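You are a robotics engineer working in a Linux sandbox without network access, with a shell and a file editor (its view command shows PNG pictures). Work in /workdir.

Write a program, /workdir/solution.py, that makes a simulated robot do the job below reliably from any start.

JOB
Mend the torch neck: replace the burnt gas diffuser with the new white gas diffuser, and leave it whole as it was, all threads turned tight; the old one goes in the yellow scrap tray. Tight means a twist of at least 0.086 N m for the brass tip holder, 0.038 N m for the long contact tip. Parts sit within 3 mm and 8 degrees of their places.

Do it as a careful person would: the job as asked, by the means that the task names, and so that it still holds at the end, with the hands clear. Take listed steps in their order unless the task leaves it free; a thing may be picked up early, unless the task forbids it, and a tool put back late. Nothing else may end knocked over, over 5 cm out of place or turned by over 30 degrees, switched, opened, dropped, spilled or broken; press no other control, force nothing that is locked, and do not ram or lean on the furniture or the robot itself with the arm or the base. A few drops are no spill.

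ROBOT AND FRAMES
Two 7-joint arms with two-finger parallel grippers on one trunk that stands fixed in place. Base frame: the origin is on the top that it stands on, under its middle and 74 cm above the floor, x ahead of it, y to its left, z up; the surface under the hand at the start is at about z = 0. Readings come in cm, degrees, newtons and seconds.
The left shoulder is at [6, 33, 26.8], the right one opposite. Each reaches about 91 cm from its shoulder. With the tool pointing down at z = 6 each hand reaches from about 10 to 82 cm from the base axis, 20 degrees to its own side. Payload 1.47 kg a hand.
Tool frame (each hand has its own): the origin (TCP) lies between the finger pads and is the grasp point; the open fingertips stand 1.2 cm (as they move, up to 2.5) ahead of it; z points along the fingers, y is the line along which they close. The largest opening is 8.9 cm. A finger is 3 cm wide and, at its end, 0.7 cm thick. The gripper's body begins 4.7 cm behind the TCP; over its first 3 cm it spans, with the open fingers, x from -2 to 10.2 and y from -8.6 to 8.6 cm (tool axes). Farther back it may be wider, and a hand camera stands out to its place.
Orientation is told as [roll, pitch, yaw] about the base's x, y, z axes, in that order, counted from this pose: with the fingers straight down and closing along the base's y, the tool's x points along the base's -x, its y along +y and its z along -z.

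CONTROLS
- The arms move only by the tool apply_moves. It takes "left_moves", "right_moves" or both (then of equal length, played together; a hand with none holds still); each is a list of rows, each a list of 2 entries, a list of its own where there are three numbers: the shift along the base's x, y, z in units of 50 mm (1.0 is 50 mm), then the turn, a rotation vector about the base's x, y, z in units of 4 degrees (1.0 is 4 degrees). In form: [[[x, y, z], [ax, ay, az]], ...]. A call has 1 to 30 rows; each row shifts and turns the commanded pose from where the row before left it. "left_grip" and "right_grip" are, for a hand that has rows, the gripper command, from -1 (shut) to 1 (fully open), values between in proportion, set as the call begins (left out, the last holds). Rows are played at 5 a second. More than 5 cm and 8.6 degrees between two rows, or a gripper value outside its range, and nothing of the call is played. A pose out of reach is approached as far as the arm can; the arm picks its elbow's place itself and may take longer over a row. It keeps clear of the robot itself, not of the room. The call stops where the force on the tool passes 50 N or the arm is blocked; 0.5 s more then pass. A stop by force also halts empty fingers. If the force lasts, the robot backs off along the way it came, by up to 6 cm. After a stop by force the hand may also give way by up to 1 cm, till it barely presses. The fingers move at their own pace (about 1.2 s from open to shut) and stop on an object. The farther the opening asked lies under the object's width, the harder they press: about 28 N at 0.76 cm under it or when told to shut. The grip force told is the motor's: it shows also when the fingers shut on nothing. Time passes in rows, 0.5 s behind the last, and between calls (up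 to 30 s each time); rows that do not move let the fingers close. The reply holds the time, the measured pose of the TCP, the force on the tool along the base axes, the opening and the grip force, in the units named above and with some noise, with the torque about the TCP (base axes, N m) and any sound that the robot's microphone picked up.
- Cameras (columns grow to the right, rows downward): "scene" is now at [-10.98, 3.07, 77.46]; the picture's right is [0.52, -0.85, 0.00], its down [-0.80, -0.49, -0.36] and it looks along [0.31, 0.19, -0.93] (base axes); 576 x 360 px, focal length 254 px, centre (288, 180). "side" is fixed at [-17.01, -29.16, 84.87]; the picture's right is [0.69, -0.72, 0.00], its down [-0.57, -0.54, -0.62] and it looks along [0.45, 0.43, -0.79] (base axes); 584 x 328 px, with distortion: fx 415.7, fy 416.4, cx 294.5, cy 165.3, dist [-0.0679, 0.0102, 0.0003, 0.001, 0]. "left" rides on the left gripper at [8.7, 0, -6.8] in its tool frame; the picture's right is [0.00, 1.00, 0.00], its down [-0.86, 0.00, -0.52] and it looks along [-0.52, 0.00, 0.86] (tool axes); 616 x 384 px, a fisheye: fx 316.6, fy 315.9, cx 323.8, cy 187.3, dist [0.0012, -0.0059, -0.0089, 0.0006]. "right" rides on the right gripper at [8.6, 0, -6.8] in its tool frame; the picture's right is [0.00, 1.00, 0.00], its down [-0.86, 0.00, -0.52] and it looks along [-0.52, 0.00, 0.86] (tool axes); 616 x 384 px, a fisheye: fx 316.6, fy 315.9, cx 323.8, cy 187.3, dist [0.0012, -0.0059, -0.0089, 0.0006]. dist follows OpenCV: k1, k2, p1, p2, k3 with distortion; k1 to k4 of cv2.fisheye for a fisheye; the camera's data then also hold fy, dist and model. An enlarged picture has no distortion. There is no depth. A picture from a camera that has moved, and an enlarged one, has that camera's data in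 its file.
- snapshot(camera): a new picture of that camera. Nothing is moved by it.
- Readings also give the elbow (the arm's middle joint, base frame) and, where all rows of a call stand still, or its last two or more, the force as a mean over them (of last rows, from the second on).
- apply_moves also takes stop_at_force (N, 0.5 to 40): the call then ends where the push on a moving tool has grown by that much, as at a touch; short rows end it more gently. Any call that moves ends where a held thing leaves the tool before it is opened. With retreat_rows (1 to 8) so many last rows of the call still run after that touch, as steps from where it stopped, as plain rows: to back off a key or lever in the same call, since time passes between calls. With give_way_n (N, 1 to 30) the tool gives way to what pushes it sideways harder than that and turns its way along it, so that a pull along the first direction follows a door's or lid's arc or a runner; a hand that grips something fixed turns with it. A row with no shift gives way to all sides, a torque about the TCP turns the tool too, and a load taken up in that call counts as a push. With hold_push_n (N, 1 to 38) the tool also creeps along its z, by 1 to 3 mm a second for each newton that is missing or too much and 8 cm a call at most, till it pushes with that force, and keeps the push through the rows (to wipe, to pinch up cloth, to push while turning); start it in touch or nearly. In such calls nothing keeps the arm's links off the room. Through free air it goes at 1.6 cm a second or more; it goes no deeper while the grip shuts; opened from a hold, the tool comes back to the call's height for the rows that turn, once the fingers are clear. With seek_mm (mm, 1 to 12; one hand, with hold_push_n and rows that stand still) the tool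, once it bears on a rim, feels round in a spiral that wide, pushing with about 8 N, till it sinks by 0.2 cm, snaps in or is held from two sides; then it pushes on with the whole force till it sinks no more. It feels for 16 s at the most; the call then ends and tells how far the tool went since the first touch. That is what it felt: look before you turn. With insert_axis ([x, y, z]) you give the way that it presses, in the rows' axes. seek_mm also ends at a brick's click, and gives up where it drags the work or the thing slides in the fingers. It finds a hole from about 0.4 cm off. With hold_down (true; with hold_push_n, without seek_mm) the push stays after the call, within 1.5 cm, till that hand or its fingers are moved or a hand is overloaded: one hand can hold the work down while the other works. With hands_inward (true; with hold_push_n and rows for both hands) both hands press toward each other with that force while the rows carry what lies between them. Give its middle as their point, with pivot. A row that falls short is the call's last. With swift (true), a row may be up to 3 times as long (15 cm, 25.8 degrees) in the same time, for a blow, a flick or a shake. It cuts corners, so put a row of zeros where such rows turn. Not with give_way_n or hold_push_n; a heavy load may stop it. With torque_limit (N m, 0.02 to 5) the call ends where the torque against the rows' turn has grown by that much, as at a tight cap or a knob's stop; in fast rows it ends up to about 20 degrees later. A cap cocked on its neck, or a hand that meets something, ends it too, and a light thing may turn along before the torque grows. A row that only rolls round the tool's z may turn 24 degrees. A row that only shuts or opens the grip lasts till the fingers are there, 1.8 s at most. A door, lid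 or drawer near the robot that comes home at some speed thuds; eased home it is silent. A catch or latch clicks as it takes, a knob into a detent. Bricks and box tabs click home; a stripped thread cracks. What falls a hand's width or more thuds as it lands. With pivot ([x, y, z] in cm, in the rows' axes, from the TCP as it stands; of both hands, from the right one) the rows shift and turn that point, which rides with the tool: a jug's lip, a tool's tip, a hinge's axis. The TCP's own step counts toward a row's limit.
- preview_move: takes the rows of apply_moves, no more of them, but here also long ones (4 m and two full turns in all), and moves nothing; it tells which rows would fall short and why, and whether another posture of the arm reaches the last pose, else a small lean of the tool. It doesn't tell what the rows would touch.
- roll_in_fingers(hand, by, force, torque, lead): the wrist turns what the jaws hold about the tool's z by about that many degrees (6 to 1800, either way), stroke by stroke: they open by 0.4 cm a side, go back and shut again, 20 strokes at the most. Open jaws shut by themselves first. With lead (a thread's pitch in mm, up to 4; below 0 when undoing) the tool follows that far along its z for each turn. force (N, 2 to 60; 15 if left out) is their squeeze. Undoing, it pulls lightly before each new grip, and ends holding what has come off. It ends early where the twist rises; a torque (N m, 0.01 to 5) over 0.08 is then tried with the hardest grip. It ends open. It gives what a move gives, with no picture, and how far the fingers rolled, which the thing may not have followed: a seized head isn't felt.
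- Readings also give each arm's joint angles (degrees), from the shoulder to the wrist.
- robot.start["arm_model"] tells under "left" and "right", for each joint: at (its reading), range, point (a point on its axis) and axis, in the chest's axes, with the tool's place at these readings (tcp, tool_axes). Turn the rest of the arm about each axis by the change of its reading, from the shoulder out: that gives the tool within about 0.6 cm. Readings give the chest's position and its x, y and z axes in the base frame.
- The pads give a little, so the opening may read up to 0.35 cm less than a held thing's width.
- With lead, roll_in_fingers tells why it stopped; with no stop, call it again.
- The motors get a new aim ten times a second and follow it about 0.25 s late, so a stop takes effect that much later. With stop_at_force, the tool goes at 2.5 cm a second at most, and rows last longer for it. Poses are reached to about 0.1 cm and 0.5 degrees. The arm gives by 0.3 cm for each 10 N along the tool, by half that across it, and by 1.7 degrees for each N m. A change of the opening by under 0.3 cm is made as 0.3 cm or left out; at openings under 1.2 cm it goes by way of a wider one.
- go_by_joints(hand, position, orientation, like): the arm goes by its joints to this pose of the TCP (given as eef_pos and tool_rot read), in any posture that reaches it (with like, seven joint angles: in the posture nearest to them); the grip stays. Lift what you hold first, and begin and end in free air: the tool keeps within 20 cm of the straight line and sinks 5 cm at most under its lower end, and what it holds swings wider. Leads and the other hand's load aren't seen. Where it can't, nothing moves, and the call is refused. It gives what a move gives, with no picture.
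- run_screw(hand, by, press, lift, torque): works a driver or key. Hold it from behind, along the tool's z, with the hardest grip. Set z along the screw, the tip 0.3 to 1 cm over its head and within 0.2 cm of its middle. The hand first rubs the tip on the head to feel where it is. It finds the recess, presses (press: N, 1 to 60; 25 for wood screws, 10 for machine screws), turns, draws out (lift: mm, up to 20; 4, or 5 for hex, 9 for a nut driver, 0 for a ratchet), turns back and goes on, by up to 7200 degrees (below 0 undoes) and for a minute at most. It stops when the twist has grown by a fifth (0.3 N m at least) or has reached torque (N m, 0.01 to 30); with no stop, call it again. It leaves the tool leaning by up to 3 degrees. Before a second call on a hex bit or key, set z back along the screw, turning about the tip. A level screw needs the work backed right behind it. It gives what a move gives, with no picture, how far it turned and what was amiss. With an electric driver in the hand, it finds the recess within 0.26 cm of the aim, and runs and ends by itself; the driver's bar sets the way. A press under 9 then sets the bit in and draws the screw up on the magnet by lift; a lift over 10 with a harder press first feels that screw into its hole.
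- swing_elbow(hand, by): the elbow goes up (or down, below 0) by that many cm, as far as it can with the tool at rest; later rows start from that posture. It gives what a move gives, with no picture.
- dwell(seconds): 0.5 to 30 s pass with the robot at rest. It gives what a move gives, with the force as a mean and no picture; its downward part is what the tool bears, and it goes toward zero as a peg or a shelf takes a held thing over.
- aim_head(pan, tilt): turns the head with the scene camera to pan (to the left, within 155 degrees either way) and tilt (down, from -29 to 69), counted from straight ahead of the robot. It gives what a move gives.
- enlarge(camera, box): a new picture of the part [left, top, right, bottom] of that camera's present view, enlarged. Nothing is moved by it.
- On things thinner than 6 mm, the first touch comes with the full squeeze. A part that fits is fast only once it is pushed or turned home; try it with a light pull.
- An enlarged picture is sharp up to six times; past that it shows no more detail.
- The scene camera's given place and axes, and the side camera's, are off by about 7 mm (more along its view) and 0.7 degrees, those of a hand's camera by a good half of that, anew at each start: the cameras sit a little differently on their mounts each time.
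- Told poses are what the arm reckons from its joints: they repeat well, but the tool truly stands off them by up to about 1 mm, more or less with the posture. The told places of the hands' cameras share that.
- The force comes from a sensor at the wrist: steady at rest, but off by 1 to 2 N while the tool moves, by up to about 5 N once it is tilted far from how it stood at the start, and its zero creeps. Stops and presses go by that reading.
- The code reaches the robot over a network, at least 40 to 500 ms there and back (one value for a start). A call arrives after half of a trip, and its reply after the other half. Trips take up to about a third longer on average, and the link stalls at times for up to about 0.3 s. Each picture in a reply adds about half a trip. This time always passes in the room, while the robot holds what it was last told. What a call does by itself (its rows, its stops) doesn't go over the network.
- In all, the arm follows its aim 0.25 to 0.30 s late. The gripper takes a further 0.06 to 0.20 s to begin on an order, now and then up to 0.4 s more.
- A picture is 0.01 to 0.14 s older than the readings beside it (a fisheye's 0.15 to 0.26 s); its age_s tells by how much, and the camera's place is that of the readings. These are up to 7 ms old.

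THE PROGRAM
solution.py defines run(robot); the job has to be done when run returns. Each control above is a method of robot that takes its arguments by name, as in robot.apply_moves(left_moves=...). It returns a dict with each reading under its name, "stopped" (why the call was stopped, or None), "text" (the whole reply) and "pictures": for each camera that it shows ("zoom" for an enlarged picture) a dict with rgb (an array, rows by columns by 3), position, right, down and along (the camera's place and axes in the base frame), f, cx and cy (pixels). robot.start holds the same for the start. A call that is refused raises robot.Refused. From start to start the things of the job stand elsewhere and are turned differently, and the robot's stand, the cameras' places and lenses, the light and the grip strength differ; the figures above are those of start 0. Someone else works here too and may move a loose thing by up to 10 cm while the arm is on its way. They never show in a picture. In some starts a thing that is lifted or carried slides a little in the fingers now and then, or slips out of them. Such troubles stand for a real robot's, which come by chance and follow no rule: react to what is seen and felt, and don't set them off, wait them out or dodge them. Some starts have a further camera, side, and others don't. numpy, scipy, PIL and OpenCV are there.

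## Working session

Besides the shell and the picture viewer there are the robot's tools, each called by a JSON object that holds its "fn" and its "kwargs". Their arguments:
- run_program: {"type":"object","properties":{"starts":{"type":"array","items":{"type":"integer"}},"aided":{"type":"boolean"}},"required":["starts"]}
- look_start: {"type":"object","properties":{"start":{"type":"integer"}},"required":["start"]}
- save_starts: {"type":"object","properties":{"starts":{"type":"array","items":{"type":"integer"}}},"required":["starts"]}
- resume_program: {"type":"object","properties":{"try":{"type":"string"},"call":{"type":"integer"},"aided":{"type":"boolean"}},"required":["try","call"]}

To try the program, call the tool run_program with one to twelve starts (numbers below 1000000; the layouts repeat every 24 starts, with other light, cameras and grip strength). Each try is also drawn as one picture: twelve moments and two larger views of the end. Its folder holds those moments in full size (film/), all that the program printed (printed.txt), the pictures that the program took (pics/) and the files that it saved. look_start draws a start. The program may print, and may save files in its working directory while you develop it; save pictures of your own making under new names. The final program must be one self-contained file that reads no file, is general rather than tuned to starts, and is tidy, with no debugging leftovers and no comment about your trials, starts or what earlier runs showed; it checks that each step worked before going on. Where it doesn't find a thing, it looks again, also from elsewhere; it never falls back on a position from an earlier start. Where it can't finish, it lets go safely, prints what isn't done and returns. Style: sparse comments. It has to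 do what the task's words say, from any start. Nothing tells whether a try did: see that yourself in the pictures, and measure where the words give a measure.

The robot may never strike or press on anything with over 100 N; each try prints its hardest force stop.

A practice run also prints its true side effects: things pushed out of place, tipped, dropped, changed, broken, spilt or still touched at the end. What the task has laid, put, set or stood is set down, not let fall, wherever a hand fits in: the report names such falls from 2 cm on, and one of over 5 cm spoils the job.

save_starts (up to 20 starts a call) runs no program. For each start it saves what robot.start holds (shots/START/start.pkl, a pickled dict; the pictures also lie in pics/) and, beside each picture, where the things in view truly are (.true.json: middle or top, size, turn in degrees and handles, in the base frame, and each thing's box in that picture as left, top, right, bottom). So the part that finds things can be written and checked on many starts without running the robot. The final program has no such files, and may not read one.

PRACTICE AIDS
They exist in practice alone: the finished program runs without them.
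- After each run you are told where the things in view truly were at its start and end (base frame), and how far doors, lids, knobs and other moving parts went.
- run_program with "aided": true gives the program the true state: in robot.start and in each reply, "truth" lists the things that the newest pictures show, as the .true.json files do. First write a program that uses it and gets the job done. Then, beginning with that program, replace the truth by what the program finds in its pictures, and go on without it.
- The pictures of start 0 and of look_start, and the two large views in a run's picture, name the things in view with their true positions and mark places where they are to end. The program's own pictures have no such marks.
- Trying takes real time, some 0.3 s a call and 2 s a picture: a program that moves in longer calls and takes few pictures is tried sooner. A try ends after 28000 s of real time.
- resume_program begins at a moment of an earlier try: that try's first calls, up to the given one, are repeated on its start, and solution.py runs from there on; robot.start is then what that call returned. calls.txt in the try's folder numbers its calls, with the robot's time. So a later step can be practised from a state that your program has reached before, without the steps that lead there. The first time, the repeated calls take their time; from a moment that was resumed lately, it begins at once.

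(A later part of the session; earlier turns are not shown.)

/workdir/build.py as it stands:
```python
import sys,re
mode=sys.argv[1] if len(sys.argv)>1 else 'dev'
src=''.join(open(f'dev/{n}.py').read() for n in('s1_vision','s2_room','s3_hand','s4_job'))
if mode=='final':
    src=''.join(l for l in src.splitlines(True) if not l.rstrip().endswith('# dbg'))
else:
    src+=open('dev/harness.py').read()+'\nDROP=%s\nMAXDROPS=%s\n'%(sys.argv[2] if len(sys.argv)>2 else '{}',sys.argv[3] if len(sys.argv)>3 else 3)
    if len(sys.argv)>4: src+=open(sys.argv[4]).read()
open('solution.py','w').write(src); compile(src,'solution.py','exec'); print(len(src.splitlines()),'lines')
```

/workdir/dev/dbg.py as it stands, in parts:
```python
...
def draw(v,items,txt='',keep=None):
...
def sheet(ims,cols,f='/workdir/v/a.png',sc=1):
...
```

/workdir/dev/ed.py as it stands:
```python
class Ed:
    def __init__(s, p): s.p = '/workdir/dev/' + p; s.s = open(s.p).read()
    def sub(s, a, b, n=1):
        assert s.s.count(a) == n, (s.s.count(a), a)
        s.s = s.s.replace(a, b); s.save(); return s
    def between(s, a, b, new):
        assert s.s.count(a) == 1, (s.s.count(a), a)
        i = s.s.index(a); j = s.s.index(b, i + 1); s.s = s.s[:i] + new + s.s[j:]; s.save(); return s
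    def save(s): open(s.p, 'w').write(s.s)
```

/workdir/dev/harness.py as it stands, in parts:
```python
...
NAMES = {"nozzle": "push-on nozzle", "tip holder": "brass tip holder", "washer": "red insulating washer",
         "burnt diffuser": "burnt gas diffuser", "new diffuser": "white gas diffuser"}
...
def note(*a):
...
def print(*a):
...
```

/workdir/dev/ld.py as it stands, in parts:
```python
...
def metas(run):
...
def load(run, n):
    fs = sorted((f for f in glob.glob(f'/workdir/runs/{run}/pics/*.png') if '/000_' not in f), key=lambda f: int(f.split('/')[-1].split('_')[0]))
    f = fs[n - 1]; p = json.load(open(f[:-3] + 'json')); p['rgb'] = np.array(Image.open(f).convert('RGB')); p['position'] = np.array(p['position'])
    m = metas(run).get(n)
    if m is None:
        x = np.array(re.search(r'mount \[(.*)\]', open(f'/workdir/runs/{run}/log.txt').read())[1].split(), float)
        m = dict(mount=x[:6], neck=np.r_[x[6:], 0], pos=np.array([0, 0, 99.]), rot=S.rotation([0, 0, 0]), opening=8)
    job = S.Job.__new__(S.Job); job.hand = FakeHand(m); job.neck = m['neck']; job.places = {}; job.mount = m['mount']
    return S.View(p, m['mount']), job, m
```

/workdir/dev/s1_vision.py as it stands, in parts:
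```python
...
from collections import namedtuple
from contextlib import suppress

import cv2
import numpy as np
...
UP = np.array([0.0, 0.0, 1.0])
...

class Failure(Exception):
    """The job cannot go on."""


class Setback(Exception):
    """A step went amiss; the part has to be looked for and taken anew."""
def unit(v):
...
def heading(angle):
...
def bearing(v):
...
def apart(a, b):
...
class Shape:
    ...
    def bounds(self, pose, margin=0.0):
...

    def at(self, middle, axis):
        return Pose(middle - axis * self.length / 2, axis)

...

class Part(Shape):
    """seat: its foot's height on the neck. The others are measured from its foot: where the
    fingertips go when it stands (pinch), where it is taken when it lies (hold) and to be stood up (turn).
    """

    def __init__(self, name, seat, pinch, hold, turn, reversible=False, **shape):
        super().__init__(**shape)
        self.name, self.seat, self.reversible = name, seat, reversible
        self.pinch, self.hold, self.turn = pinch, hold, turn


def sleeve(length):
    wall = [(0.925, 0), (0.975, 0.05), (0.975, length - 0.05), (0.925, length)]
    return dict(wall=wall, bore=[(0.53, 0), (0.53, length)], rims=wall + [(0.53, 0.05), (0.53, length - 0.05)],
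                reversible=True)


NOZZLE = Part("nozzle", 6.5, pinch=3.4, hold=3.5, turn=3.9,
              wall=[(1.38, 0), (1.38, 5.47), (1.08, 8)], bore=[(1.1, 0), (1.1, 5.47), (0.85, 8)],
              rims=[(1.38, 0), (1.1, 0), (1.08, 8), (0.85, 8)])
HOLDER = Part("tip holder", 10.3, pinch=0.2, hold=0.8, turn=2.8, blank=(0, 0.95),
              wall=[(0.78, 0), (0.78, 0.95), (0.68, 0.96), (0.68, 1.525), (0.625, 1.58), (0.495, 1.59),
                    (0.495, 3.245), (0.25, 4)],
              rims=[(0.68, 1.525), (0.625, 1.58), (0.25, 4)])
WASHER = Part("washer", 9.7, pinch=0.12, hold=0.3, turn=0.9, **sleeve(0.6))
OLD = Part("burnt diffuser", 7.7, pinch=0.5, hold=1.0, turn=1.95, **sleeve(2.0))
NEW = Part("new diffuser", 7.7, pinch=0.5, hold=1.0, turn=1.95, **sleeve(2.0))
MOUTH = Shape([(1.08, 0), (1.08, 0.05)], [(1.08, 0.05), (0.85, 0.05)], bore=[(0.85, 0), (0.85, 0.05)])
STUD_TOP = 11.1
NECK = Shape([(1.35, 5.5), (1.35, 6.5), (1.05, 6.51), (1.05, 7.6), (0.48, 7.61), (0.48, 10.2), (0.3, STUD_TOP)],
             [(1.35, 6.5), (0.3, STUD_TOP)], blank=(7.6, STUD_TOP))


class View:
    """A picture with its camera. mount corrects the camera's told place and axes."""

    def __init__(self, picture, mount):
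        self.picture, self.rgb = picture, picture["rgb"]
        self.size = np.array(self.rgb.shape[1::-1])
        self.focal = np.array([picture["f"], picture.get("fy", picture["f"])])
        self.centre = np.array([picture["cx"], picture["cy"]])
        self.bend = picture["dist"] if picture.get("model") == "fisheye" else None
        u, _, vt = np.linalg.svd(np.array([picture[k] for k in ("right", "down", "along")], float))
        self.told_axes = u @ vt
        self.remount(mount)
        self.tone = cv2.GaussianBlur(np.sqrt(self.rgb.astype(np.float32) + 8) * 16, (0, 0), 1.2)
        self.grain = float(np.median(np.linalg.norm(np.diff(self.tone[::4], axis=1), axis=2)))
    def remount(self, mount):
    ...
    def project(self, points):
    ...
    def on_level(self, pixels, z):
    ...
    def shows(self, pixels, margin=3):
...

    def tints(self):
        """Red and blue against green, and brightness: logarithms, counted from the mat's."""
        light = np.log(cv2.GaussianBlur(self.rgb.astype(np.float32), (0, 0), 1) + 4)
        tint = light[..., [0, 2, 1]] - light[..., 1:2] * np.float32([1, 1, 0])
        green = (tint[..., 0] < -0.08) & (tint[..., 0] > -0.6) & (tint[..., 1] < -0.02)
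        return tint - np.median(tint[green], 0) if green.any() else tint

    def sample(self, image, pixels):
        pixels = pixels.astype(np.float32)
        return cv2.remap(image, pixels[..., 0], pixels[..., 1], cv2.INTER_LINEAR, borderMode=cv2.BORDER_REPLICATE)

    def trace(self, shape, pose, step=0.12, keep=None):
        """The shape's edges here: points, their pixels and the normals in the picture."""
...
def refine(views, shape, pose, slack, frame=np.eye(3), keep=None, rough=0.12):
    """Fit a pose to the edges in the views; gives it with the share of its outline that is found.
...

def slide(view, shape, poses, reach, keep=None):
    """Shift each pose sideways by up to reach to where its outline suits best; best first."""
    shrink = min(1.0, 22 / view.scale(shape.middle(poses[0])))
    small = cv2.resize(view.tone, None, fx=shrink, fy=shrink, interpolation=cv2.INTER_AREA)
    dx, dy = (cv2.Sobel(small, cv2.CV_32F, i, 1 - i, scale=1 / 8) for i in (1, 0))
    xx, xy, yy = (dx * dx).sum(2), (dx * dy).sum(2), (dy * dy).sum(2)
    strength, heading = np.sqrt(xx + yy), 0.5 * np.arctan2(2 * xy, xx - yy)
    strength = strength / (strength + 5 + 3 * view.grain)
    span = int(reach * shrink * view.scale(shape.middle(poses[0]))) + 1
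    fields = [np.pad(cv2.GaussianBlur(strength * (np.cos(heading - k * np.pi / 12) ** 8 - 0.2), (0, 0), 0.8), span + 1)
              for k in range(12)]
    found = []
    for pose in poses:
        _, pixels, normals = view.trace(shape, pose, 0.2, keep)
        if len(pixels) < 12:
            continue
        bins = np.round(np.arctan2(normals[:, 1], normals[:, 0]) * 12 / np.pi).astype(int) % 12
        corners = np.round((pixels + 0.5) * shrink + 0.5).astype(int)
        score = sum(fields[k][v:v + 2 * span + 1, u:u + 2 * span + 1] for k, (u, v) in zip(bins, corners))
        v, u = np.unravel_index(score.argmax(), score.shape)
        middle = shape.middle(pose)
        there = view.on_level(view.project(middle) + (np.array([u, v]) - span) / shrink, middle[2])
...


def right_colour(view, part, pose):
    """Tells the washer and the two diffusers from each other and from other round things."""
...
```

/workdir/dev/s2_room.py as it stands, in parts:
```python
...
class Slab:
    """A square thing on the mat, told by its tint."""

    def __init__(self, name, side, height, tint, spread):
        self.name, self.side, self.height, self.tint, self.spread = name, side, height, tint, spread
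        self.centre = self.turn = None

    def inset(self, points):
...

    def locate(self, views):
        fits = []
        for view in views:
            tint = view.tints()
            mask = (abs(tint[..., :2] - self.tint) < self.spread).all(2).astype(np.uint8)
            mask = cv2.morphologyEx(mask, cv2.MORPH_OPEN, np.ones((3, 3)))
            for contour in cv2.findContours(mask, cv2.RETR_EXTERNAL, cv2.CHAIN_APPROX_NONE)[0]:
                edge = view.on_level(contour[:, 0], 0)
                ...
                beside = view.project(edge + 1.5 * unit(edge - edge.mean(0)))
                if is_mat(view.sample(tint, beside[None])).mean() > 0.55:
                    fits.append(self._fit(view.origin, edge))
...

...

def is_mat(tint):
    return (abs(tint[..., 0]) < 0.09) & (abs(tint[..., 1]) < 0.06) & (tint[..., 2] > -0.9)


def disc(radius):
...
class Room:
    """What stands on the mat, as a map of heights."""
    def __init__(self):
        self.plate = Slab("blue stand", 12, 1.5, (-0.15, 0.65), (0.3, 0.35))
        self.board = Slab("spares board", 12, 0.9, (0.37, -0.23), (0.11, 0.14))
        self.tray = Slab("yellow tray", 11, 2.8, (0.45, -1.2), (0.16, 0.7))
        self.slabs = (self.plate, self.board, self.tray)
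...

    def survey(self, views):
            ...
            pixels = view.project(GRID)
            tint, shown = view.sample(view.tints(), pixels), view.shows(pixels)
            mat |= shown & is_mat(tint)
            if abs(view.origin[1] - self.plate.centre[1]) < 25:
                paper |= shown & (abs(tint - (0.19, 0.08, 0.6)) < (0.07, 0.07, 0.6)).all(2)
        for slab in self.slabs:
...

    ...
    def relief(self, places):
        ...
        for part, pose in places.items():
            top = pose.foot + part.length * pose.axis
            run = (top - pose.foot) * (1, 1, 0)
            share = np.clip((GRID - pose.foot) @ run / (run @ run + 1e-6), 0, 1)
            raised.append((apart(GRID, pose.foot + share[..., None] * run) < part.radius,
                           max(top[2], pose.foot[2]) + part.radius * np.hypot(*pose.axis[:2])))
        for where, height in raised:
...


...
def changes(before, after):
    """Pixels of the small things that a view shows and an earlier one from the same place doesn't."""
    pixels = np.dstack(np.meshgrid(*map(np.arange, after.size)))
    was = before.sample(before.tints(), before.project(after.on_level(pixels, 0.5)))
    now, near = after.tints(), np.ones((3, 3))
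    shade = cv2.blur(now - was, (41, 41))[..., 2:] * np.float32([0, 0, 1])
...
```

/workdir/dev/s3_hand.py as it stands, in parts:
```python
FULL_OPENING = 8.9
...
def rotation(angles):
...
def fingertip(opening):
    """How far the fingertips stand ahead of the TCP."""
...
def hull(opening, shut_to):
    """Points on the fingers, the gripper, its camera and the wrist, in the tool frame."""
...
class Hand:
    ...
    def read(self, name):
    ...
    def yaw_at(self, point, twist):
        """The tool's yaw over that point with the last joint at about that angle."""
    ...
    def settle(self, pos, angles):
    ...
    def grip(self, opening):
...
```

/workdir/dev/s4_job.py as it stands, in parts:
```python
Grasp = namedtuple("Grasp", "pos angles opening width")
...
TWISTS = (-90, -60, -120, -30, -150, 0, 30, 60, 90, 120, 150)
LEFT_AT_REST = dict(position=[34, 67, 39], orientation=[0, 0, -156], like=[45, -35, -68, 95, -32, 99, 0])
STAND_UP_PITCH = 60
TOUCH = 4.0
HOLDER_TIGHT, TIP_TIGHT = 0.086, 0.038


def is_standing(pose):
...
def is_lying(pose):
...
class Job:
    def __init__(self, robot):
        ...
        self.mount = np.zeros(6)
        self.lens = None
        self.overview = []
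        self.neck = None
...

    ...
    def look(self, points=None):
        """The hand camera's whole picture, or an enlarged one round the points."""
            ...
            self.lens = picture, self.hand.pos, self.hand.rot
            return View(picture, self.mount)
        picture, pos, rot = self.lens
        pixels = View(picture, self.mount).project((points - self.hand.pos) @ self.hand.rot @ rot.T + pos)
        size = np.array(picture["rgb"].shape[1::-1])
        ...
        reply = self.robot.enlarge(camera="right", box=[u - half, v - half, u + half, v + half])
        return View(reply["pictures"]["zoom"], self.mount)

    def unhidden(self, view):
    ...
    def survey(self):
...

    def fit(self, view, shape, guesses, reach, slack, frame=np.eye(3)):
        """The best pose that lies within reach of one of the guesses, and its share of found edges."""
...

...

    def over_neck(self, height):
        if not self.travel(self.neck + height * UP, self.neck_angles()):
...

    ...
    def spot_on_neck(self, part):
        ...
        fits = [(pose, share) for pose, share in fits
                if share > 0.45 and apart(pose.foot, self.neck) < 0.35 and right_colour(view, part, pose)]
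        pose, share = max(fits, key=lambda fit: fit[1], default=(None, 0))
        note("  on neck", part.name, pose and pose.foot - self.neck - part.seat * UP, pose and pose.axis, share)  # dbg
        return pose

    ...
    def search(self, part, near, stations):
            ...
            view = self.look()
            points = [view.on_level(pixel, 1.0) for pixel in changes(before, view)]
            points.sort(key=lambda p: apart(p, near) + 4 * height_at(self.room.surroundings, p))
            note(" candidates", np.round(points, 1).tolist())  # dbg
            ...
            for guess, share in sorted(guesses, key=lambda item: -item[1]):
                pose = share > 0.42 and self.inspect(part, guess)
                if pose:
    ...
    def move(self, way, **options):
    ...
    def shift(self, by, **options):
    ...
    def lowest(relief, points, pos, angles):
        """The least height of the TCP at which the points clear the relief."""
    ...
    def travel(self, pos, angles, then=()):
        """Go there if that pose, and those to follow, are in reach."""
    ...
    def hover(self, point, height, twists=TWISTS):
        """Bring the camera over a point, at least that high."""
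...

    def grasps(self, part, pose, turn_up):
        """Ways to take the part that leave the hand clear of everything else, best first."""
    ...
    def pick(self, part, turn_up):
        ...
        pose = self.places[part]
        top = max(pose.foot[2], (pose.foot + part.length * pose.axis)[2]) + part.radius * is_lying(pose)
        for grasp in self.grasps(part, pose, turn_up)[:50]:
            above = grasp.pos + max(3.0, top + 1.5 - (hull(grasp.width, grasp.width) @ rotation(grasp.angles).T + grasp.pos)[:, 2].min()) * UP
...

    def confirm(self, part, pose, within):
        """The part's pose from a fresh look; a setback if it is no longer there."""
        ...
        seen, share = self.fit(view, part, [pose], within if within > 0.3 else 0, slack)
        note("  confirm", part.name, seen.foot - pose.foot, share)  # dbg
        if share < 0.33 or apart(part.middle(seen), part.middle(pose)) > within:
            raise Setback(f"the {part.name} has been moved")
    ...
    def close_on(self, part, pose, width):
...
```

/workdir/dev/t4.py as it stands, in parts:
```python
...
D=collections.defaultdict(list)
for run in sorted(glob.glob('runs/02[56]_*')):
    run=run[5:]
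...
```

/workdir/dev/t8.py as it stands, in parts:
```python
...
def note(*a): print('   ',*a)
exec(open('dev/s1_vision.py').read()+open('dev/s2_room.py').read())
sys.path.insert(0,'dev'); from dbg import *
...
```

```bash
cd /workdir && cp -r dev dev_bak_027 2>/dev/null; python3 - <<'E'
import sys; sys.path.insert(0,'dev')
from ed import Ed
e=Ed('s1_vision.py')
e.sub("from contextlib import suppress\n","from contextlib import suppress\nfrom functools import cached_property\n")
e.between('class Part(Shape):','MOUTH = ','''class Part(Shape):
    """seat: its foot's height on the neck. Measured from its foot: where the fingertips go when it
    stands (pinch), where it is taken when it lies (hold) and where to be stood up (turn).
    """

    def __init__(self, name, colour, seat, pinch, hold, turn, reversible=False, **shape):
        super().__init__(**shape)
        self.name, self.colour, self.seat, self.reversible = name, colour, seat, reversible
        self.pinch, self.hold, self.turn = pinch, hold, turn

    def skin(self, pose, eye):
        """Points that show the part's own colour and not the mirrored mat."""
        sight = unit(eye - self.middle(pose))
        out = sight + UP - pose.axis * ((sight + UP) @ pose.axis)
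        frame = np.array([unit(out), np.cross(pose.axis, unit(out))])
        if abs(pose.axis[2]) > 0.7 and self.bore[0, 0] > 0:
            t, end = np.linspace(-1.5, 1.5, 24), -int(pose.axis[2] > 0)
            r, h = ((self.wall[end] + self.bore[end]) / 2)[:, None, None]
        else:
            t = np.tile(np.linspace(-0.5, 0.5, 3), 8)
            h = np.repeat(np.linspace(0.1, 0.9, 8), 3)[:, None] * self.length
            r = self.width(h) / 2
        return pose.foot + h * pose.axis + r * np.c_[np.cos(t), np.sin(t)] @ frame


def sleeve(length):
    wall = [(0.925, 0), (0.975, 0.05), (0.975, length - 0.05), (0.925, length)]
    return dict(wall=wall, bore=[(0.53, 0), (0.53, length)], rims=wall + [(0.53, 0.05), (0.53, length - 0.05)],
                reversible=True)


NOZZLE = Part("nozzle", STEEL, seat=6.5, pinch=3.4, hold=3.5, turn=3.9,
              wall=[(1.38, 0), (1.38, 5.47), (1.08, 8)], bore=[(1.1, 0), (1.1, 5.47), (0.85, 8)],
              rims=[(1.38, 0), (1.1, 0), (1.08, 8), (0.85, 8)])
HOLDER = Part("tip holder", BRASS, seat=10.3, pinch=0.2, hold=0.8, turn=2.8, blank=(0, 0.95),
              wall=[(0.78, 0), (0.78, 0.95), (0.68, 0.96), (0.68, 1.525), (0.625, 1.58), (0.495, 1.59),
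                    (0.495, 3.245), (0.25, 4)],
              rims=[(0.68, 1.525), (0.625, 1.58), (0.25, 4)])
WASHER = Part("washer", RED, seat=9.7, pinch=0.12, hold=0.3, turn=0.9, **sleeve(0.6))
OLD = Part("burnt diffuser", BURNT, seat=7.7, pinch=0.5, hold=1.0, turn=1.95, **sleeve(2.0))
NEW = Part("new diffuser", WHITE, seat=7.7, pinch=0.5, hold=1.0, turn=1.95, **sleeve(2.0))
''')
e.sub('''class Failure(Exception):''','''# A colour: the ranges of log(red / green) and log(blue / green), counted from those of the green mat.
MAT = (-0.09, 0.09), (-0.06, 0.06)
PAPER = (0.12, 0.27), (0.01, 0.15)
STEEL = (0.09, 0.32), (-0.02, 0.18)
WHITE = (0.14, 0.31), (-0.04, 0.18)
BURNT = (0.3, 0.52), (-0.16, 0.07)
BRASS = (0.05, 0.9), (-0.8, -0.26)
RED = (0.7, 1.6), (-0.35, 0.15)
BLUE = (-0.45, 0.15), (0.3, 1.0)
WOOD = (0.26, 0.48), (-0.37, -0.09)
YELLOW = (0.29, 0.61), (-1.9, -0.5)


class Failure(Exception):''')
e.sub('''class View:
    """A picture with its camera. mount corrects the camera's told place and axes."""

    def __init__(self, picture, mount):
        self.picture, self.rgb = picture, picture["rgb"]
''','''def tints_of(rgb):
    """Logarithms of red against green, blue against green and brightness."""
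    light = np.log(cv2.GaussianBlur(rgb.astype(np.float32), (0, 0), 1) + 4)
    return light[..., [0, 2, 1]] - light[..., 1:2] * np.float32([1, 1, 0])


def commonest_tint(rgb):
    tints = tints_of(rgb)[::2, ::2, :2].reshape(-1, 2)
    middle = max(tints[::97], key=lambda tint: (abs(tints[::7] - tint) < 0.03).all(1).sum())
    return np.median(tints[(abs(tints - middle) < 0.05).all(1)], 0)


def has(colour, tints):
    low, high = np.transpose(colour)
    return ((tints[..., :2] > low) & (tints[..., :2] < high)).all(-1)


class View:
    """A picture with its camera. mount corrects the camera's told place and axes; cast is the mat's tint."""

    def __init__(self, picture, mount, cast):
        self.picture, self.rgb, self.cast = picture, picture["rgb"], cast
''')
e.between('    def tints(self):','    def sample(','''    @cached_property
    def tints(self):
        """The picture's tints and brightness, counted from the mat's."""
        tints = tints_of(self.rgb)
        tints[..., :2] -= self.cast
        mat = has(MAT, tints)
        tints[..., 2] -= np.median(tints[mat, 2] if mat.any() else tints[..., 2])
        return tints

    def likeness(self, part, pose):
        """The share of the part's skin that has its colour."""
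        pixels = self.project(part.skin(pose, self.origin))
        return has(part.colour, self.sample(self.tints, pixels[None])).mean()

''')
i=e.s.index('def slide(')
e.s=e.s[:i]+'''def slide(view, shape, poses, reach, keep, by_colour):
    """Shift each pose sideways by up to reach to where it suits the picture best; best first."""
    scale = view.scale(shape.middle(poses[0]))
    shrink = min(1.0, 22 / scale)
    span = int(reach * shrink * scale) + 1

    def shrunk(image):
        return cv2.resize(image, None, fx=shrink, fy=shrink, interpolation=cv2.INTER_AREA)

    def field(image):
        return np.pad(cv2.GaussianBlur(image, (0, 0), 0.8), span + 1)

    def total(fields, pixels):
        corners = np.round((np.clip(pixels, 0, view.size - 1) + 0.5) * shrink + 0.5).astype(int)
        return sum(f[v:v + 2 * span + 1, u:u + 2 * span + 1] for f, (u, v) in zip(fields, corners))

    dx, dy = (cv2.Sobel(shrunk(view.tone), cv2.CV_32F, i, 1 - i, scale=1 / 8) for i in (1, 0))
    xx, xy, yy = (dx * dx).sum(2), (dx * dy).sum(2), (dy * dy).sum(2)
    strength, slant = np.sqrt(xx + yy), 0.5 * np.arctan2(2 * xy, xx - yy)
    strength = strength / (strength + 5 + 3 * view.grain)
    edges = [field(strength * (np.cos(slant - k * np.pi / 12) ** 8 - 0.2)) for k in range(12)]
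    hue = field(shrunk(np.float32(has(shape.colour, view.tints)))) if by_colour else None
    found = []
    for pose in poses:
        _, pixels, normals = view.trace(shape, pose, 0.2, keep)
        if len(pixels) < 12:
            continue
        bins = np.round(np.arctan2(normals[:, 1], normals[:, 0]) * 12 / np.pi).astype(int) % 12
        score = total([edges[k] for k in bins], pixels) / len(pixels) ** 0.8
        if by_colour:
            skin = view.project(shape.skin(pose, view.origin))
            score *= (total([hue] * len(skin), skin) / len(skin)) ** 2
        v, u = np.unravel_index(score.argmax(), score.shape)
        middle = shape.middle(pose)
        there = view.on_level(view.project(middle) + (np.array([u, v]) - span) / shrink, middle[2])
        found.append((score[v, u], shape.at(there, pose.axis)))
    return [pose for _, pose in sorted(found, key=lambda item: -item[0])]


def triangulate(views, points):
    """The point nearest to each view's line of sight through its point."""
    sights = [unit(point - view.origin) for view, point in zip(views, points)]
    across = [np.eye(3) - np.outer(sight, sight) for sight in sights]
    return np.linalg.solve(sum(across), sum(a @ view.origin for a, view in zip(across, views)))


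def reconcile(views, part, first, second):
    """One pose from those that two views gave each by itself, with its share of found edges."""
    if first.axis @ second.axis < 0:
        second = part.at(part.middle(second), -second.axis)
    foot, top = (triangulate(views, [pose.foot + h * pose.axis for pose in (first, second)]) for h in (0, part.length))
    starts = [first, second] + [part.at((foot + top) / 2, way * unit(axis))
                                for axis in (first.axis, second.axis, top - foot)
                                for way in ((1,) if part.reversible else (1, -1))]
    return max((refine(views, part, pose, (0.4, 0.4, 0.4, 8, 8, 8), rough=0.2) for pose in starts),
               key=lambda fit: fit[1])
'''
e.save()

e=Ed('s2_room.py')
e.sub('''    """A square thing on the mat, told by its tint."""

    def __init__(self, name, side, height, tint, spread):
        self.name, self.side, self.height, self.tint, self.spread = name, side, height, tint, spread
''','''    """A square thing on the mat, told by its colour."""

    def __init__(self, name, colour, side, height):
        self.name, self.colour, self.side, self.height = name, colour, side, height
''')
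e.sub('''            tint = view.tints()
            mask = (abs(tint[..., :2] - self.tint) < self.spread).all(2).astype(np.uint8)
            mask = cv2.morphologyEx(mask, cv2.MORPH_OPEN, np.ones((3, 3)))
''','''            mask = cv2.morphologyEx(np.uint8(has(self.colour, view.tints)), cv2.MORPH_OPEN, np.ones((3, 3)))
''')
e.sub("is_mat(view.sample(tint, beside[None]))","is_mat(view.sample(view.tints, beside[None]))")
e.sub('''def is_mat(tint):
    return (abs(tint[..., 0]) < 0.09) & (abs(tint[..., 1]) < 0.06) & (tint[..., 2] > -0.9)''','''def is_mat(tints):
    return has(MAT, tints) & (tints[..., 2] > -0.9)''')
e.sub('Slab("blue stand", 12, 1.5, (-0.15, 0.65), (0.3, 0.35))','Slab("blue stand", BLUE, side=12, height=1.5)')
e.sub('Slab("spares board", 12, 0.9, (0.37, -0.23), (0.11, 0.14))','Slab("spares board", WOOD, side=12, height=0.9)')
e.sub('Slab("yellow tray", 11, 2.8, (0.45, -1.2), (0.16, 0.7))','Slab("yellow tray", YELLOW, side=11, height=2.8)')
e.sub('''            tint, shown = view.sample(view.tints(), pixels), view.shows(pixels)
            mat |= shown & is_mat(tint)''','''            tints, shown = view.sample(view.tints, pixels), view.shows(pixels)
            mat |= shown & is_mat(tints)''')
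e.sub("paper |= shown & (abs(tint - (0.19, 0.08, 0.6)) < (0.07, 0.07, 0.6)).all(2)","paper |= shown & has(PAPER, tints) & (tints[..., 2] > 0)")
e.sub("before.tints()","before.tints").sub("after.tints()","after.tints")

e=Ed('s4_job.py')
e.sub("        self.lens = None\n","        self.cast = self.lens = None\n")
e.sub("""            return View(picture, self.mount)
""","""            if self.cast is None:
                self.cast = commonest_tint(picture["rgb"])
            return View(picture, self.mount, self.cast)
""")
e.sub("View(picture, self.mount).project(","View(picture, self.mount, self.cast).project(")
e.sub('View(reply["pictures"]["zoom"], self.mount)','View(reply["pictures"]["zoom"], self.mount, self.cast)')
e.between("    def fit(self, view","    def over_neck(",'''    def fit(self, view, shape, guesses, reach, slack, frame=np.eye(3), by_colour=False):
        """The best pose that lies within reach of one of the guesses, and its share of found edges."""
        keep = self.unhidden(view)
        starts = slide(view, shape, guesses, reach, keep, by_colour)[:6] if reach else guesses
        fits = [refine([view], shape, pose, slack, frame, keep) for pose in starts]
        fits = [(pose, share) for pose, share in fits if not by_colour or view.likeness(shape, pose) > 0.6]
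        return max(fits, key=lambda fit: fit[1], default=(guesses[0], 0.0))

    def recognise(self, view, part, point):
        """The part's likeliest pose near that point, in any attitude, and its share of found edges."""
        pixel, level = view.project(point), self.room.level(point)
        guesses = [part.at(view.on_level(pixel, level + part.length / 2), way * UP)
                   for way in ((1, -1) if part is NOZZLE else (1,))]
        for slope in (0,) if part.reversible else (0, 0.3, -0.3):
            middle = view.on_level(pixel, level + part.radius + abs(slope) * part.length / 2)
            guesses += [part.at(middle, unit(heading(turn) + slope * UP))
                        for turn in np.arange(0, 180 if part.reversible else 360, 6 if part is NOZZLE else 12)]
        pose, share = self.fit(view, part, guesses, 1.5 + part.length / 3, (0.4, 0.4, 0.7, 8, 8, 8), by_colour=True)
        note("  recognise", part.name, point, pose, share, view.likeness(part, pose))  # dbg
        taken = any(np.linalg.norm(other.middle(place) - part.middle(pose)) < 0.5
                    for other, place in self.places.items() if other is not part)
        return pose, 0.0 if taken else share

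    def inspect(self, part, guess):
        """Take a close look at a part off the neck; gives its pose or None."""
        self.places[part] = guess
        middle = part.middle(guess)
        if not self.hover(middle, part.top(guess) + 5.5):
            return None
        views = [self.look(part.bounds(guess, 1.5))]
        if is_standing(guess) and abs(guess.foot[2] - self.room.level(middle)) < 0.1:
            pose, share = self.fit(views[0], part, [guess], 1.2, (0.3, 0.3, 0.02, 0, 0, 0), by_colour=True)
            note("  inspect", part.name, pose.foot, share, views[0].likeness(part, pose))  # dbg
            if share > 0.55:
                return pose
        first, share = self.recognise(views[0], part, middle)
        if share < FAINT:
            return None
        self.places[part] = first
        twists = [twist for twist in TWISTS if abs(twist - self.hand.twist) > 50]
        if not self.hover(part.middle(first), self.hand.pos[2], twists):
            return first if share > 0.5 else None
        views.append(self.look(part.bounds(first, 1.5)))
        second, share = self.recognise(views[1], part, part.middle(first))
        pose, share = reconcile(views, part, first, second if share > FAINT else first)
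        note("  two views", part.name, pose, share)  # dbg
        if part.reversible and pose.axis[2] < 0:
            pose = part.at(part.middle(pose), -pose.axis)
        if pose.axis[2] > 0.997:
            pose = part.at(part.middle(pose), UP)
        return pose if share > FAINT else None

''')
e.sub("TOUCH = 4.0\n","TOUCH = 4.0\nFAINT = 0.3\n")
e.sub("and right_colour(view, part, pose)]","and view.likeness(part, pose) > 0.4]")
e.sub("pose and pose.axis, share)  # dbg","pose and pose.axis, share, pose and view.likeness(part, pose))  # dbg")
e.sub("""            points = [view.on_level(pixel, 1.0) for pixel in changes(before, view)]
""","""            for slab in (self.room.tray, self.room.board):
                slab.locate([view])
            points = [view.on_level(pixel, 1.0) for pixel in changes(before, view)]
            if part is NEW:
                points.append(self.room.board.centre + 2 * UP)
""")
e.sub("pose = share > 0.42 and self.inspect(part, guess)","pose = share > FAINT and self.inspect(part, guess)")
e.between("    def grasps(self","    def confirm(",'''    def holds(self, part, pose, turn_up):
        """Ways to set the fingers on the part. Each has its cost, the tool's angles, the point that the
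        fingertips go down to, how much higher they may stay, and the width between them.
        """
        middle = part.middle(pose)
        nominal = self.hand.yaw_at(middle, -90)
        if is_lying(pose):
            yaws = nominal + 90 - (nominal + 90 - bearing(pose.axis) - np.arange(0, 360, 90)) % 360
        else:
            yaws = [yaw for yaw in nominal + np.arange(60, -255, -15) if abs(pose.axis @ heading(yaw + 90)) < 0.2]
        for yaw, pitch, offset in product(yaws, (0, 20, -15, 40, -30, STAND_UP_PITCH), (0, 0.6, -0.6, 1.1, -1.1, 2.3, -2.3, 3.3)):
            along, cost = pose.axis @ heading(yaw), abs(yaw - nominal) / 120 + abs(pitch) / 5 + 2 * abs(offset)
            if not is_lying(pose):
                up = pose.axis * np.sign(pose.axis[2])
                anchor = middle + (part.pinch - part.length / 2) * up + offset * heading(yaw)
                spare, width, fits = 0.18 + part.length / 8, 2 * part.radius, abs(offset) < 1.2 and pitch < 45
                cost -= 14 * (turn_up and pose.axis[2] < 0 and pitch == -30)
            elif abs(along) < 0.4:
                anchor, spare, width = middle - UP + offset * heading(yaw), 0.7, part.length
                fits = abs(offset) < 1.2 and pitch < 45 and abs(pose.axis[2]) * part.length < 1
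                cost += 6
            else:
                place = part.at(middle, -pose.axis) if part.reversible and along < 0 else pose
                height = offset + (part.turn if pitch == STAND_UP_PITCH else part.hold)
                anchor, spare = place.foot + height * place.axis - UP, 0.7
                if pitch == STAND_UP_PITCH:
                    width, fits = part.width(height), turn_up and place.axis @ heading(yaw) > 0 and offset == 0
                    cost -= 20
                else:
                    width, fits = part.width(height + np.array([-1.4, 0, 1.4])).max(), -0.9 < height < part.length + 0.9
            if fits:
                yield cost, np.array([0, pitch, yaw]), anchor, spare, width

    def grasps(self, part, pose, turn_up):
        """Those ways to take the part that leave the hand clear of everything else, best first."""
        relief = cv2.dilate(self.room.relief({p: q for p, q in self.places.items() if p is not part}), disc(0.25))
        roomy, options = cv2.dilate(relief, disc(0.5)), []
        for cost, angles, anchor, spare, width in self.holds(part, pose, turn_up):
            sine = np.sin(np.radians(angles[1]))
            tip = anchor - 1.45 * sine * heading(angles[2]) + 1.5 * abs(sine) * UP
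            pos = tip - rotation(angles)[:, 2] * fingertip(width)
            for play in (1.4, 0.7):
                opening = min(width + play, FULL_OPENING)
                points = np.vstack([hull(opening, width), hull(width, width)])
                rise = max(0, self.lowest(relief, points, pos, angles) + 0.1 - pos[2])
                if rise <= spare:
                    tight = self.lowest(roomy, points, pos, angles) > pos[2] + spare
                    options.append((cost + rise + 3 * tight + (play < 1), Grasp(pos + rise * UP, angles, opening, width)))
                    if not tight:
                        break
        return [grasp for _, grasp in sorted(options, key=lambda option: option[0])]

    def pick(self, part, turn_up):
        """Take the part from where it was just seen."""
        pose, tried = self.places[part], set()
        for grasp in self.grasps(part, pose, turn_up):
            if tuple(grasp.angles) in tried:
                continue
            tried.add(tuple(grasp.angles))
            tips = (hull(grasp.width, grasp.width) @ rotation(grasp.angles).T + grasp.pos)[:, 2].min()
            above = grasp.pos + max(3.0, part.top(pose) + 1.5 - tips) * UP
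            if abs(self.hand.opening - grasp.opening) > 0.3:
                self.hand.grip(grasp.opening)
            if not self.travel(above, grasp.angles, then=[(grasp.pos, grasp.angles)]):
                continue
            note("  grasp", grasp, grasp.pos - part.middle(pose))  # dbg
            seen = self.confirm(part, pose, 0.5)
            pos = grasp.pos + (part.middle(seen) - part.middle(pose)) * (1, 1, 0)
            self.hand.settle(pos * (1, 1, 0) + above[2] * UP, grasp.angles)
            if self.move([(pos, grasp.angles)], step=0.5, stop_at_force=TOUCH) or not self.hand.settle(pos, grasp.angles):
                note("  descent stopped", self.hand.pos - pos, self.hand.read("contact_force"))  # dbg
                self.shift((above[2] - self.hand.pos[2]) * UP)
                self.confirm(part, seen, 0.15)
                continue
            self.close_on(part, self.confirm(part, seen, 0.25), grasp.width)
            self.shift(2.5 * UP, step=0.6)
            return
        raise Setback(f"found no way to take the {part.name}")

''')
e.sub('''        note("  confirm", part.name, seen.foot - pose.foot, share)  # dbg
        if share < 0.33 or apart(''','''        note("  confirm", part.name, seen.foot - pose.foot, share, view.likeness(part, seen))  # dbg
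        if share < (0.2 if is_lying(pose) else 0.33) or apart(''')
e.sub('''        top = max(pose.foot[2], (pose.foot + part.length * pose.axis)[2]) + part.radius * is_lying(pose)
        self.shift((max(top, STUD_TOP''','''        self.shift((max(part.top(pose), STUD_TOP''')
e=Ed('s1_vision.py')
e.sub("from functools import cached_property\n","from functools import cached_property\nfrom itertools import product\n")
e.sub('''    def at(self, middle, axis):''','''    def top(self, pose):
        return pose.foot[2] + self.length * max(0, pose.axis[2]) + self.radius * np.hypot(*pose.axis[:2])

    def at(self, middle, axis):''')
e=Ed('s2_room.py')
e.sub('''            top = pose.foot + part.length * pose.axis
            run = (top - pose.foot) * (1, 1, 0)
''','''            run = part.length * pose.axis * (1, 1, 0)
''')
e.sub('''< part.radius,
                           max(top[2], pose.foot[2]) + part.radius * np.hypot(*pose.axis[:2])))''','''< part.radius, part.top(pose)))''')
e=Ed('ld.py')
e.sub("    return S.View(p, m['mount']), job, m","""    if run not in CAST: CAST[run] = S.commonest_tint(np.array(Image.open(fs[0]).convert('RGB')))
    job.cast = CAST[run]
    return S.View(p, m['mount'], job.cast), job, m
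CAST = {}
def room(run):
    r = S.Room(); vs = [load(run, n)[0] for n in (1, 2, 3, 4)]
    m = metas(run)
    if m:
        for v in vs: v.remount(m[max(m)]['mount'])
    return r if r.survey(vs) else None""")
E
python3 build.py && cat > dev/t5.py <<'E'
from ld import *
import time,cv2
ims=[]
for run in sorted(glob.glob('runs/01[56]_*')+glob.glob('runs/02[56]_*')):
    run=run[5:]
    try:
        fs = sorted((f for f in glob.glob(f'/workdir/runs/{run}/pics/*right.png') if '/000_' not in f), key=lambda f: int(f.split('/')[-1].split('_')[0]))[:4]
        vs=[]
        for f in fs:
            p = json.load(open(f[:-3] + 'json')); p['rgb'] = np.array(Image.open(f).convert('RGB')); p['position'] = np.array(p['position'])
            if not vs: t=time.time(); c=S.commonest_tint(p['rgb']); t=time.time()-t
            vs.append(S.View(p,np.zeros(6),c))
        r=S.Room(); ok=r.survey(vs); print(run,c,round(t,2),ok,[s.centre[:2].round(1).tolist() for s in r.slabs if s.centre is not None])
        if ok: h=r.relief({}); im=cv2.applyColorMap(np.uint8(np.clip(np.sqrt(h)*45,0,255)),cv2.COLORMAP_JET)[...,::-1].copy(); cv2.putText(im,run,(5,30),0,1,(255,255,255),2); ims.append(im)
    except Exception as x: print(run,repr(x))
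sheet(ims,7,sc=.36)
E
python3 dev/t5.py
```

```text
1491 lines
015_start1 [-0.204 -0.113] 0.11 True [[24.6, -2.4], [28.7, 15.0], [25.9, -18.0]]
015_start16 [-0.216 -0.068] 0.11 True [[24.6, -2.3], [26.2, 15.0], [23.1, -16.7]]
015_start9 [-0.199 -0.114] 0.1 True [[24.5, -2.0], [23.8, 15.9], [25.1, -19.4]]
016_start0 [-0.202 -0.099] 0.11 True [[24.5, 7.5], [29.0, 25.5], [23.7, -8.5]]
016_start10 [-0.212 -0.11 ] 0.11 True [[24.1, -7.3], [25.1, 7.5], [22.1, -27.3]]
016_start11 [-0.2   -0.105] 0.1 True [[25.0, -7.2], [29.0, 7.9], [24.5, -25.1]]
016_start13 [-0.24  -0.111] 0.11 True [[23.8, -2.3], [21.2, 13.8], [22.9, -18.9]]
016_start17 [-0.186 -0.125] 0.11 True [[24.5, -2.5], [21.9, 12.3], [22.4, -20.1]]
016_start2 [-0.203 -0.097] 0.12 True [[24.1, -6.7], [24.7, 10.5], [23.4, -27.7]]
016_start21 [-0.135 -0.15 ] 0.11 True [[24.3, 7.9], [28.3, 26.1], [23.7, -11.4]]
016_start22 [-0.212 -0.113] 0.11 True [[24.8, -7.2], [27.0, 11.9], [23.6, -28.4]]
016_start23 [-0.208 -0.115] 0.11 True [[19.1, 8.0], [16.4, 22.3], [18.3, -14.0]]
016_start3 [-0.244 -0.089] 0.11 True [[24.7, 8.0], [26.1, 25.6], [23.9, -8.3]]
016_start5 [-0.201 -0.12 ] 0.11 True [[24.8, 7.8], [24.7, 25.2], [23.8, -12.0]]
016_start7 [-0.178 -0.127] 0.11 True [[25.3, -2.6], [25.8, 16.9], [23.6, -25.2]]
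025_start0 [-0.203 -0.1  ] 0.11 True [[24.6, 7.5], [29.0, 25.5], [23.7, -8.5]]
025_start10 [-0.211 -0.11 ] 0.11 True [[24.0, -7.0], [25.1, 7.6], [22.0, -27.4]]
025_start15 [-0.229 -0.095] 0.1 True [[24.1, -2.1], [22.9, 15.7], [22.6, -20.6]]
025_start2 [-0.203 -0.098] 0.1 True [[24.1, -6.7], [24.7, 10.6], [23.3, -27.7]]
025_start23 [-0.21  -0.117] 0.1 True [[19.1, 8.0], [16.5, 22.5], [18.3, -14.0]]
025_start5 [-0.202 -0.121] 0.1 True [[24.8, 7.8], [24.7, 25.2], [23.8, -11.9]]
026_start25 [-0.026 -0.225] 0.11 True [[23.7, -2.0], [27.6, 15.2], [25.5, -17.1]]
026_start27 [-0.196 -0.125] 0.1 True [[24.7, 8.1], [26.2, 25.8], [23.9, -8.2]]
026_start30 [-0.227 -0.112] 0.1 True [[24.5, -2.2], [23.4, 16.8], [26.1, -20.4]]
026_start36 [-0.181 -0.126] 0.1 True [[25.0, 3.1], [22.9, 21.3], [23.9, -13.8]]
026_start43 [-0.241 -0.112] 0.1 True [[24.5, -2.7], [25.1, 13.2], [23.9, -22.2]]
026_start46 [-0.224 -0.111] 0.09 True [[24.5, -6.9], [26.7, 12.2], [23.7, -28.3]]
```

View /workdir/v/a.png

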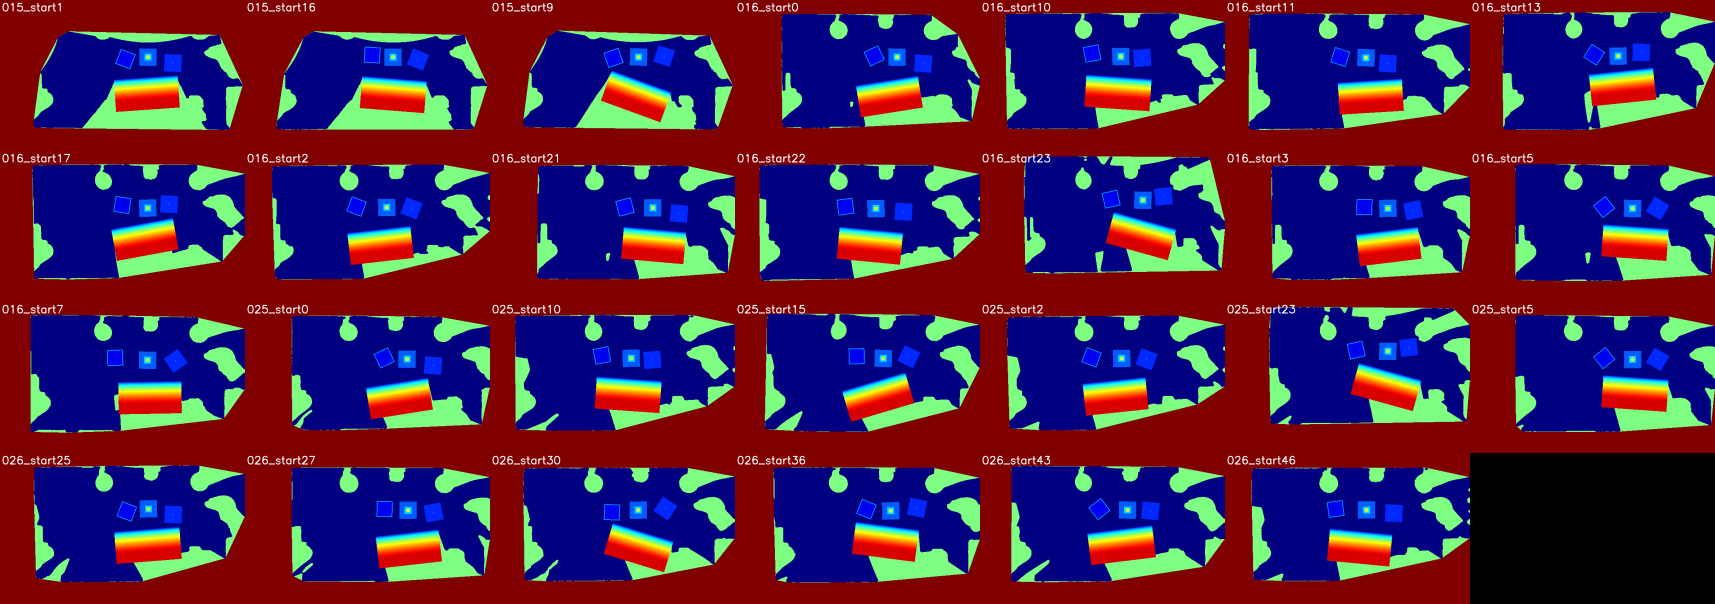

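```bash
cd /workdir && cat > dev/t6.py <<'E'
from ld import *
import time,os
ims=[];R={}
P={p.name:p for p in(S.NOZZLE,S.HOLDER,S.WASHER,S.OLD,S.NEW)}
for a in sys.argv[2:]:
    run,n=a.split(':'); n=int(n); run=run if '_' in run else last.split('_')[0]+'_start'+run; last=run
    v,j,m=load(run,n)
    if run not in R: R[run]=room(run)
    j.room=R[run]
    for l in open(f'runs/{run}/log.txt'):
        k=re.match(r'\[ *%d\] +recognise ([a-z ]+?) \[(.*?)\]'%n,l)
        if k:
            part=P[k[1]]; t=time.time(); pose,sh=j.recognise(v,part,np.array(k[2].split(),float)); t=time.time()-t
            tr=m['truth'].get(S.NAMES[part.name]); c=pose.foot+pose.axis*(0.8 if part is S.HOLDER else part.length/2)
            print(run[4:],n,part.name,f'{sh:.2f} {v.likeness(part,pose):.2f} {t:.1f}s',tr and (c-tr[0]).round(1),tr and tr[1],round(np.degrees(np.arccos(pose.axis[2]))))
            ims.append(draw(v,[(part,pose)] if sh else [],f'{run[4:]} {n} {sh:.2f}')); break
sheet(ims,int(sys.argv[1]),sc=float(os.environ.get('SC',.5)))
E
SC=0.45 python3 dev/t6.py 6 026_start27:15 27:20 27:21 27:26 27:28 27:31 30:15 30:16 30:18 36:15 36:16 36:18 36:20 36:25 46:15 46:19 46:21 46:22
```

```text
start27 15 nozzle 0.82 1.00 0.6s [ 0.   0.1 -0.1] 90 90
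start27 20 nozzle 0.95 1.00 0.6s [ 0.1  0.  -0.1] 90 89
start27 21 nozzle 0.81 1.00 0.6s [ 0.1 -0.  -0.3] 90 92
start27 26 nozzle 0.86 1.00 0.5s [ 0.   0.1 -0.1] 90 90
start27 28 nozzle 0.70 1.00 0.6s [ 0.   0.1 -0.1] 90 90
start27 31 nozzle 0.71 1.00 0.5s [ 0.   0.1 -0.1] 90 90
start30 15 nozzle 0.72 0.96 0.6s [0.1 0.1 0.1] 90 90
start30 16 nozzle 0.59 1.00 0.5s [ 0.1  0.1 -0.1] 90 90
start30 18 nozzle 0.64 1.00 0.5s [ 0.2  0.1 -0.1] 90 90
start36 15 nozzle 0.88 0.79 0.6s [ 0.1 -0.  -0.1] 69 70
start36 16 nozzle 0.00 0.12 0.6s [-3.3 11.3  2.8] 69 0
start36 18 nozzle 0.91 0.83 0.6s [ 0.1 -0.1 -0. ] 69 69
start36 20 nozzle 0.84 0.67 0.6s [ 0.1 -0.1  0. ] 69 70
start36 25 nozzle 0.50 0.96 0.7s [ 0.1  0.2 -0.3] 69 73
start46 15 nozzle 0.37 1.00 0.6s [ 0.3  0.6 -1.3] 71 90
start46 19 nozzle 0.24 0.92 0.6s [-0.1 -0.   0. ] 71 75
start46 21 nozzle 0.46 1.00 0.6s [ 0.2  0.2 -0.2] 71 107
start46 22 nozzle 0.00 0.00 0.6s [-0.9 11.9  2.9] 71 0
```

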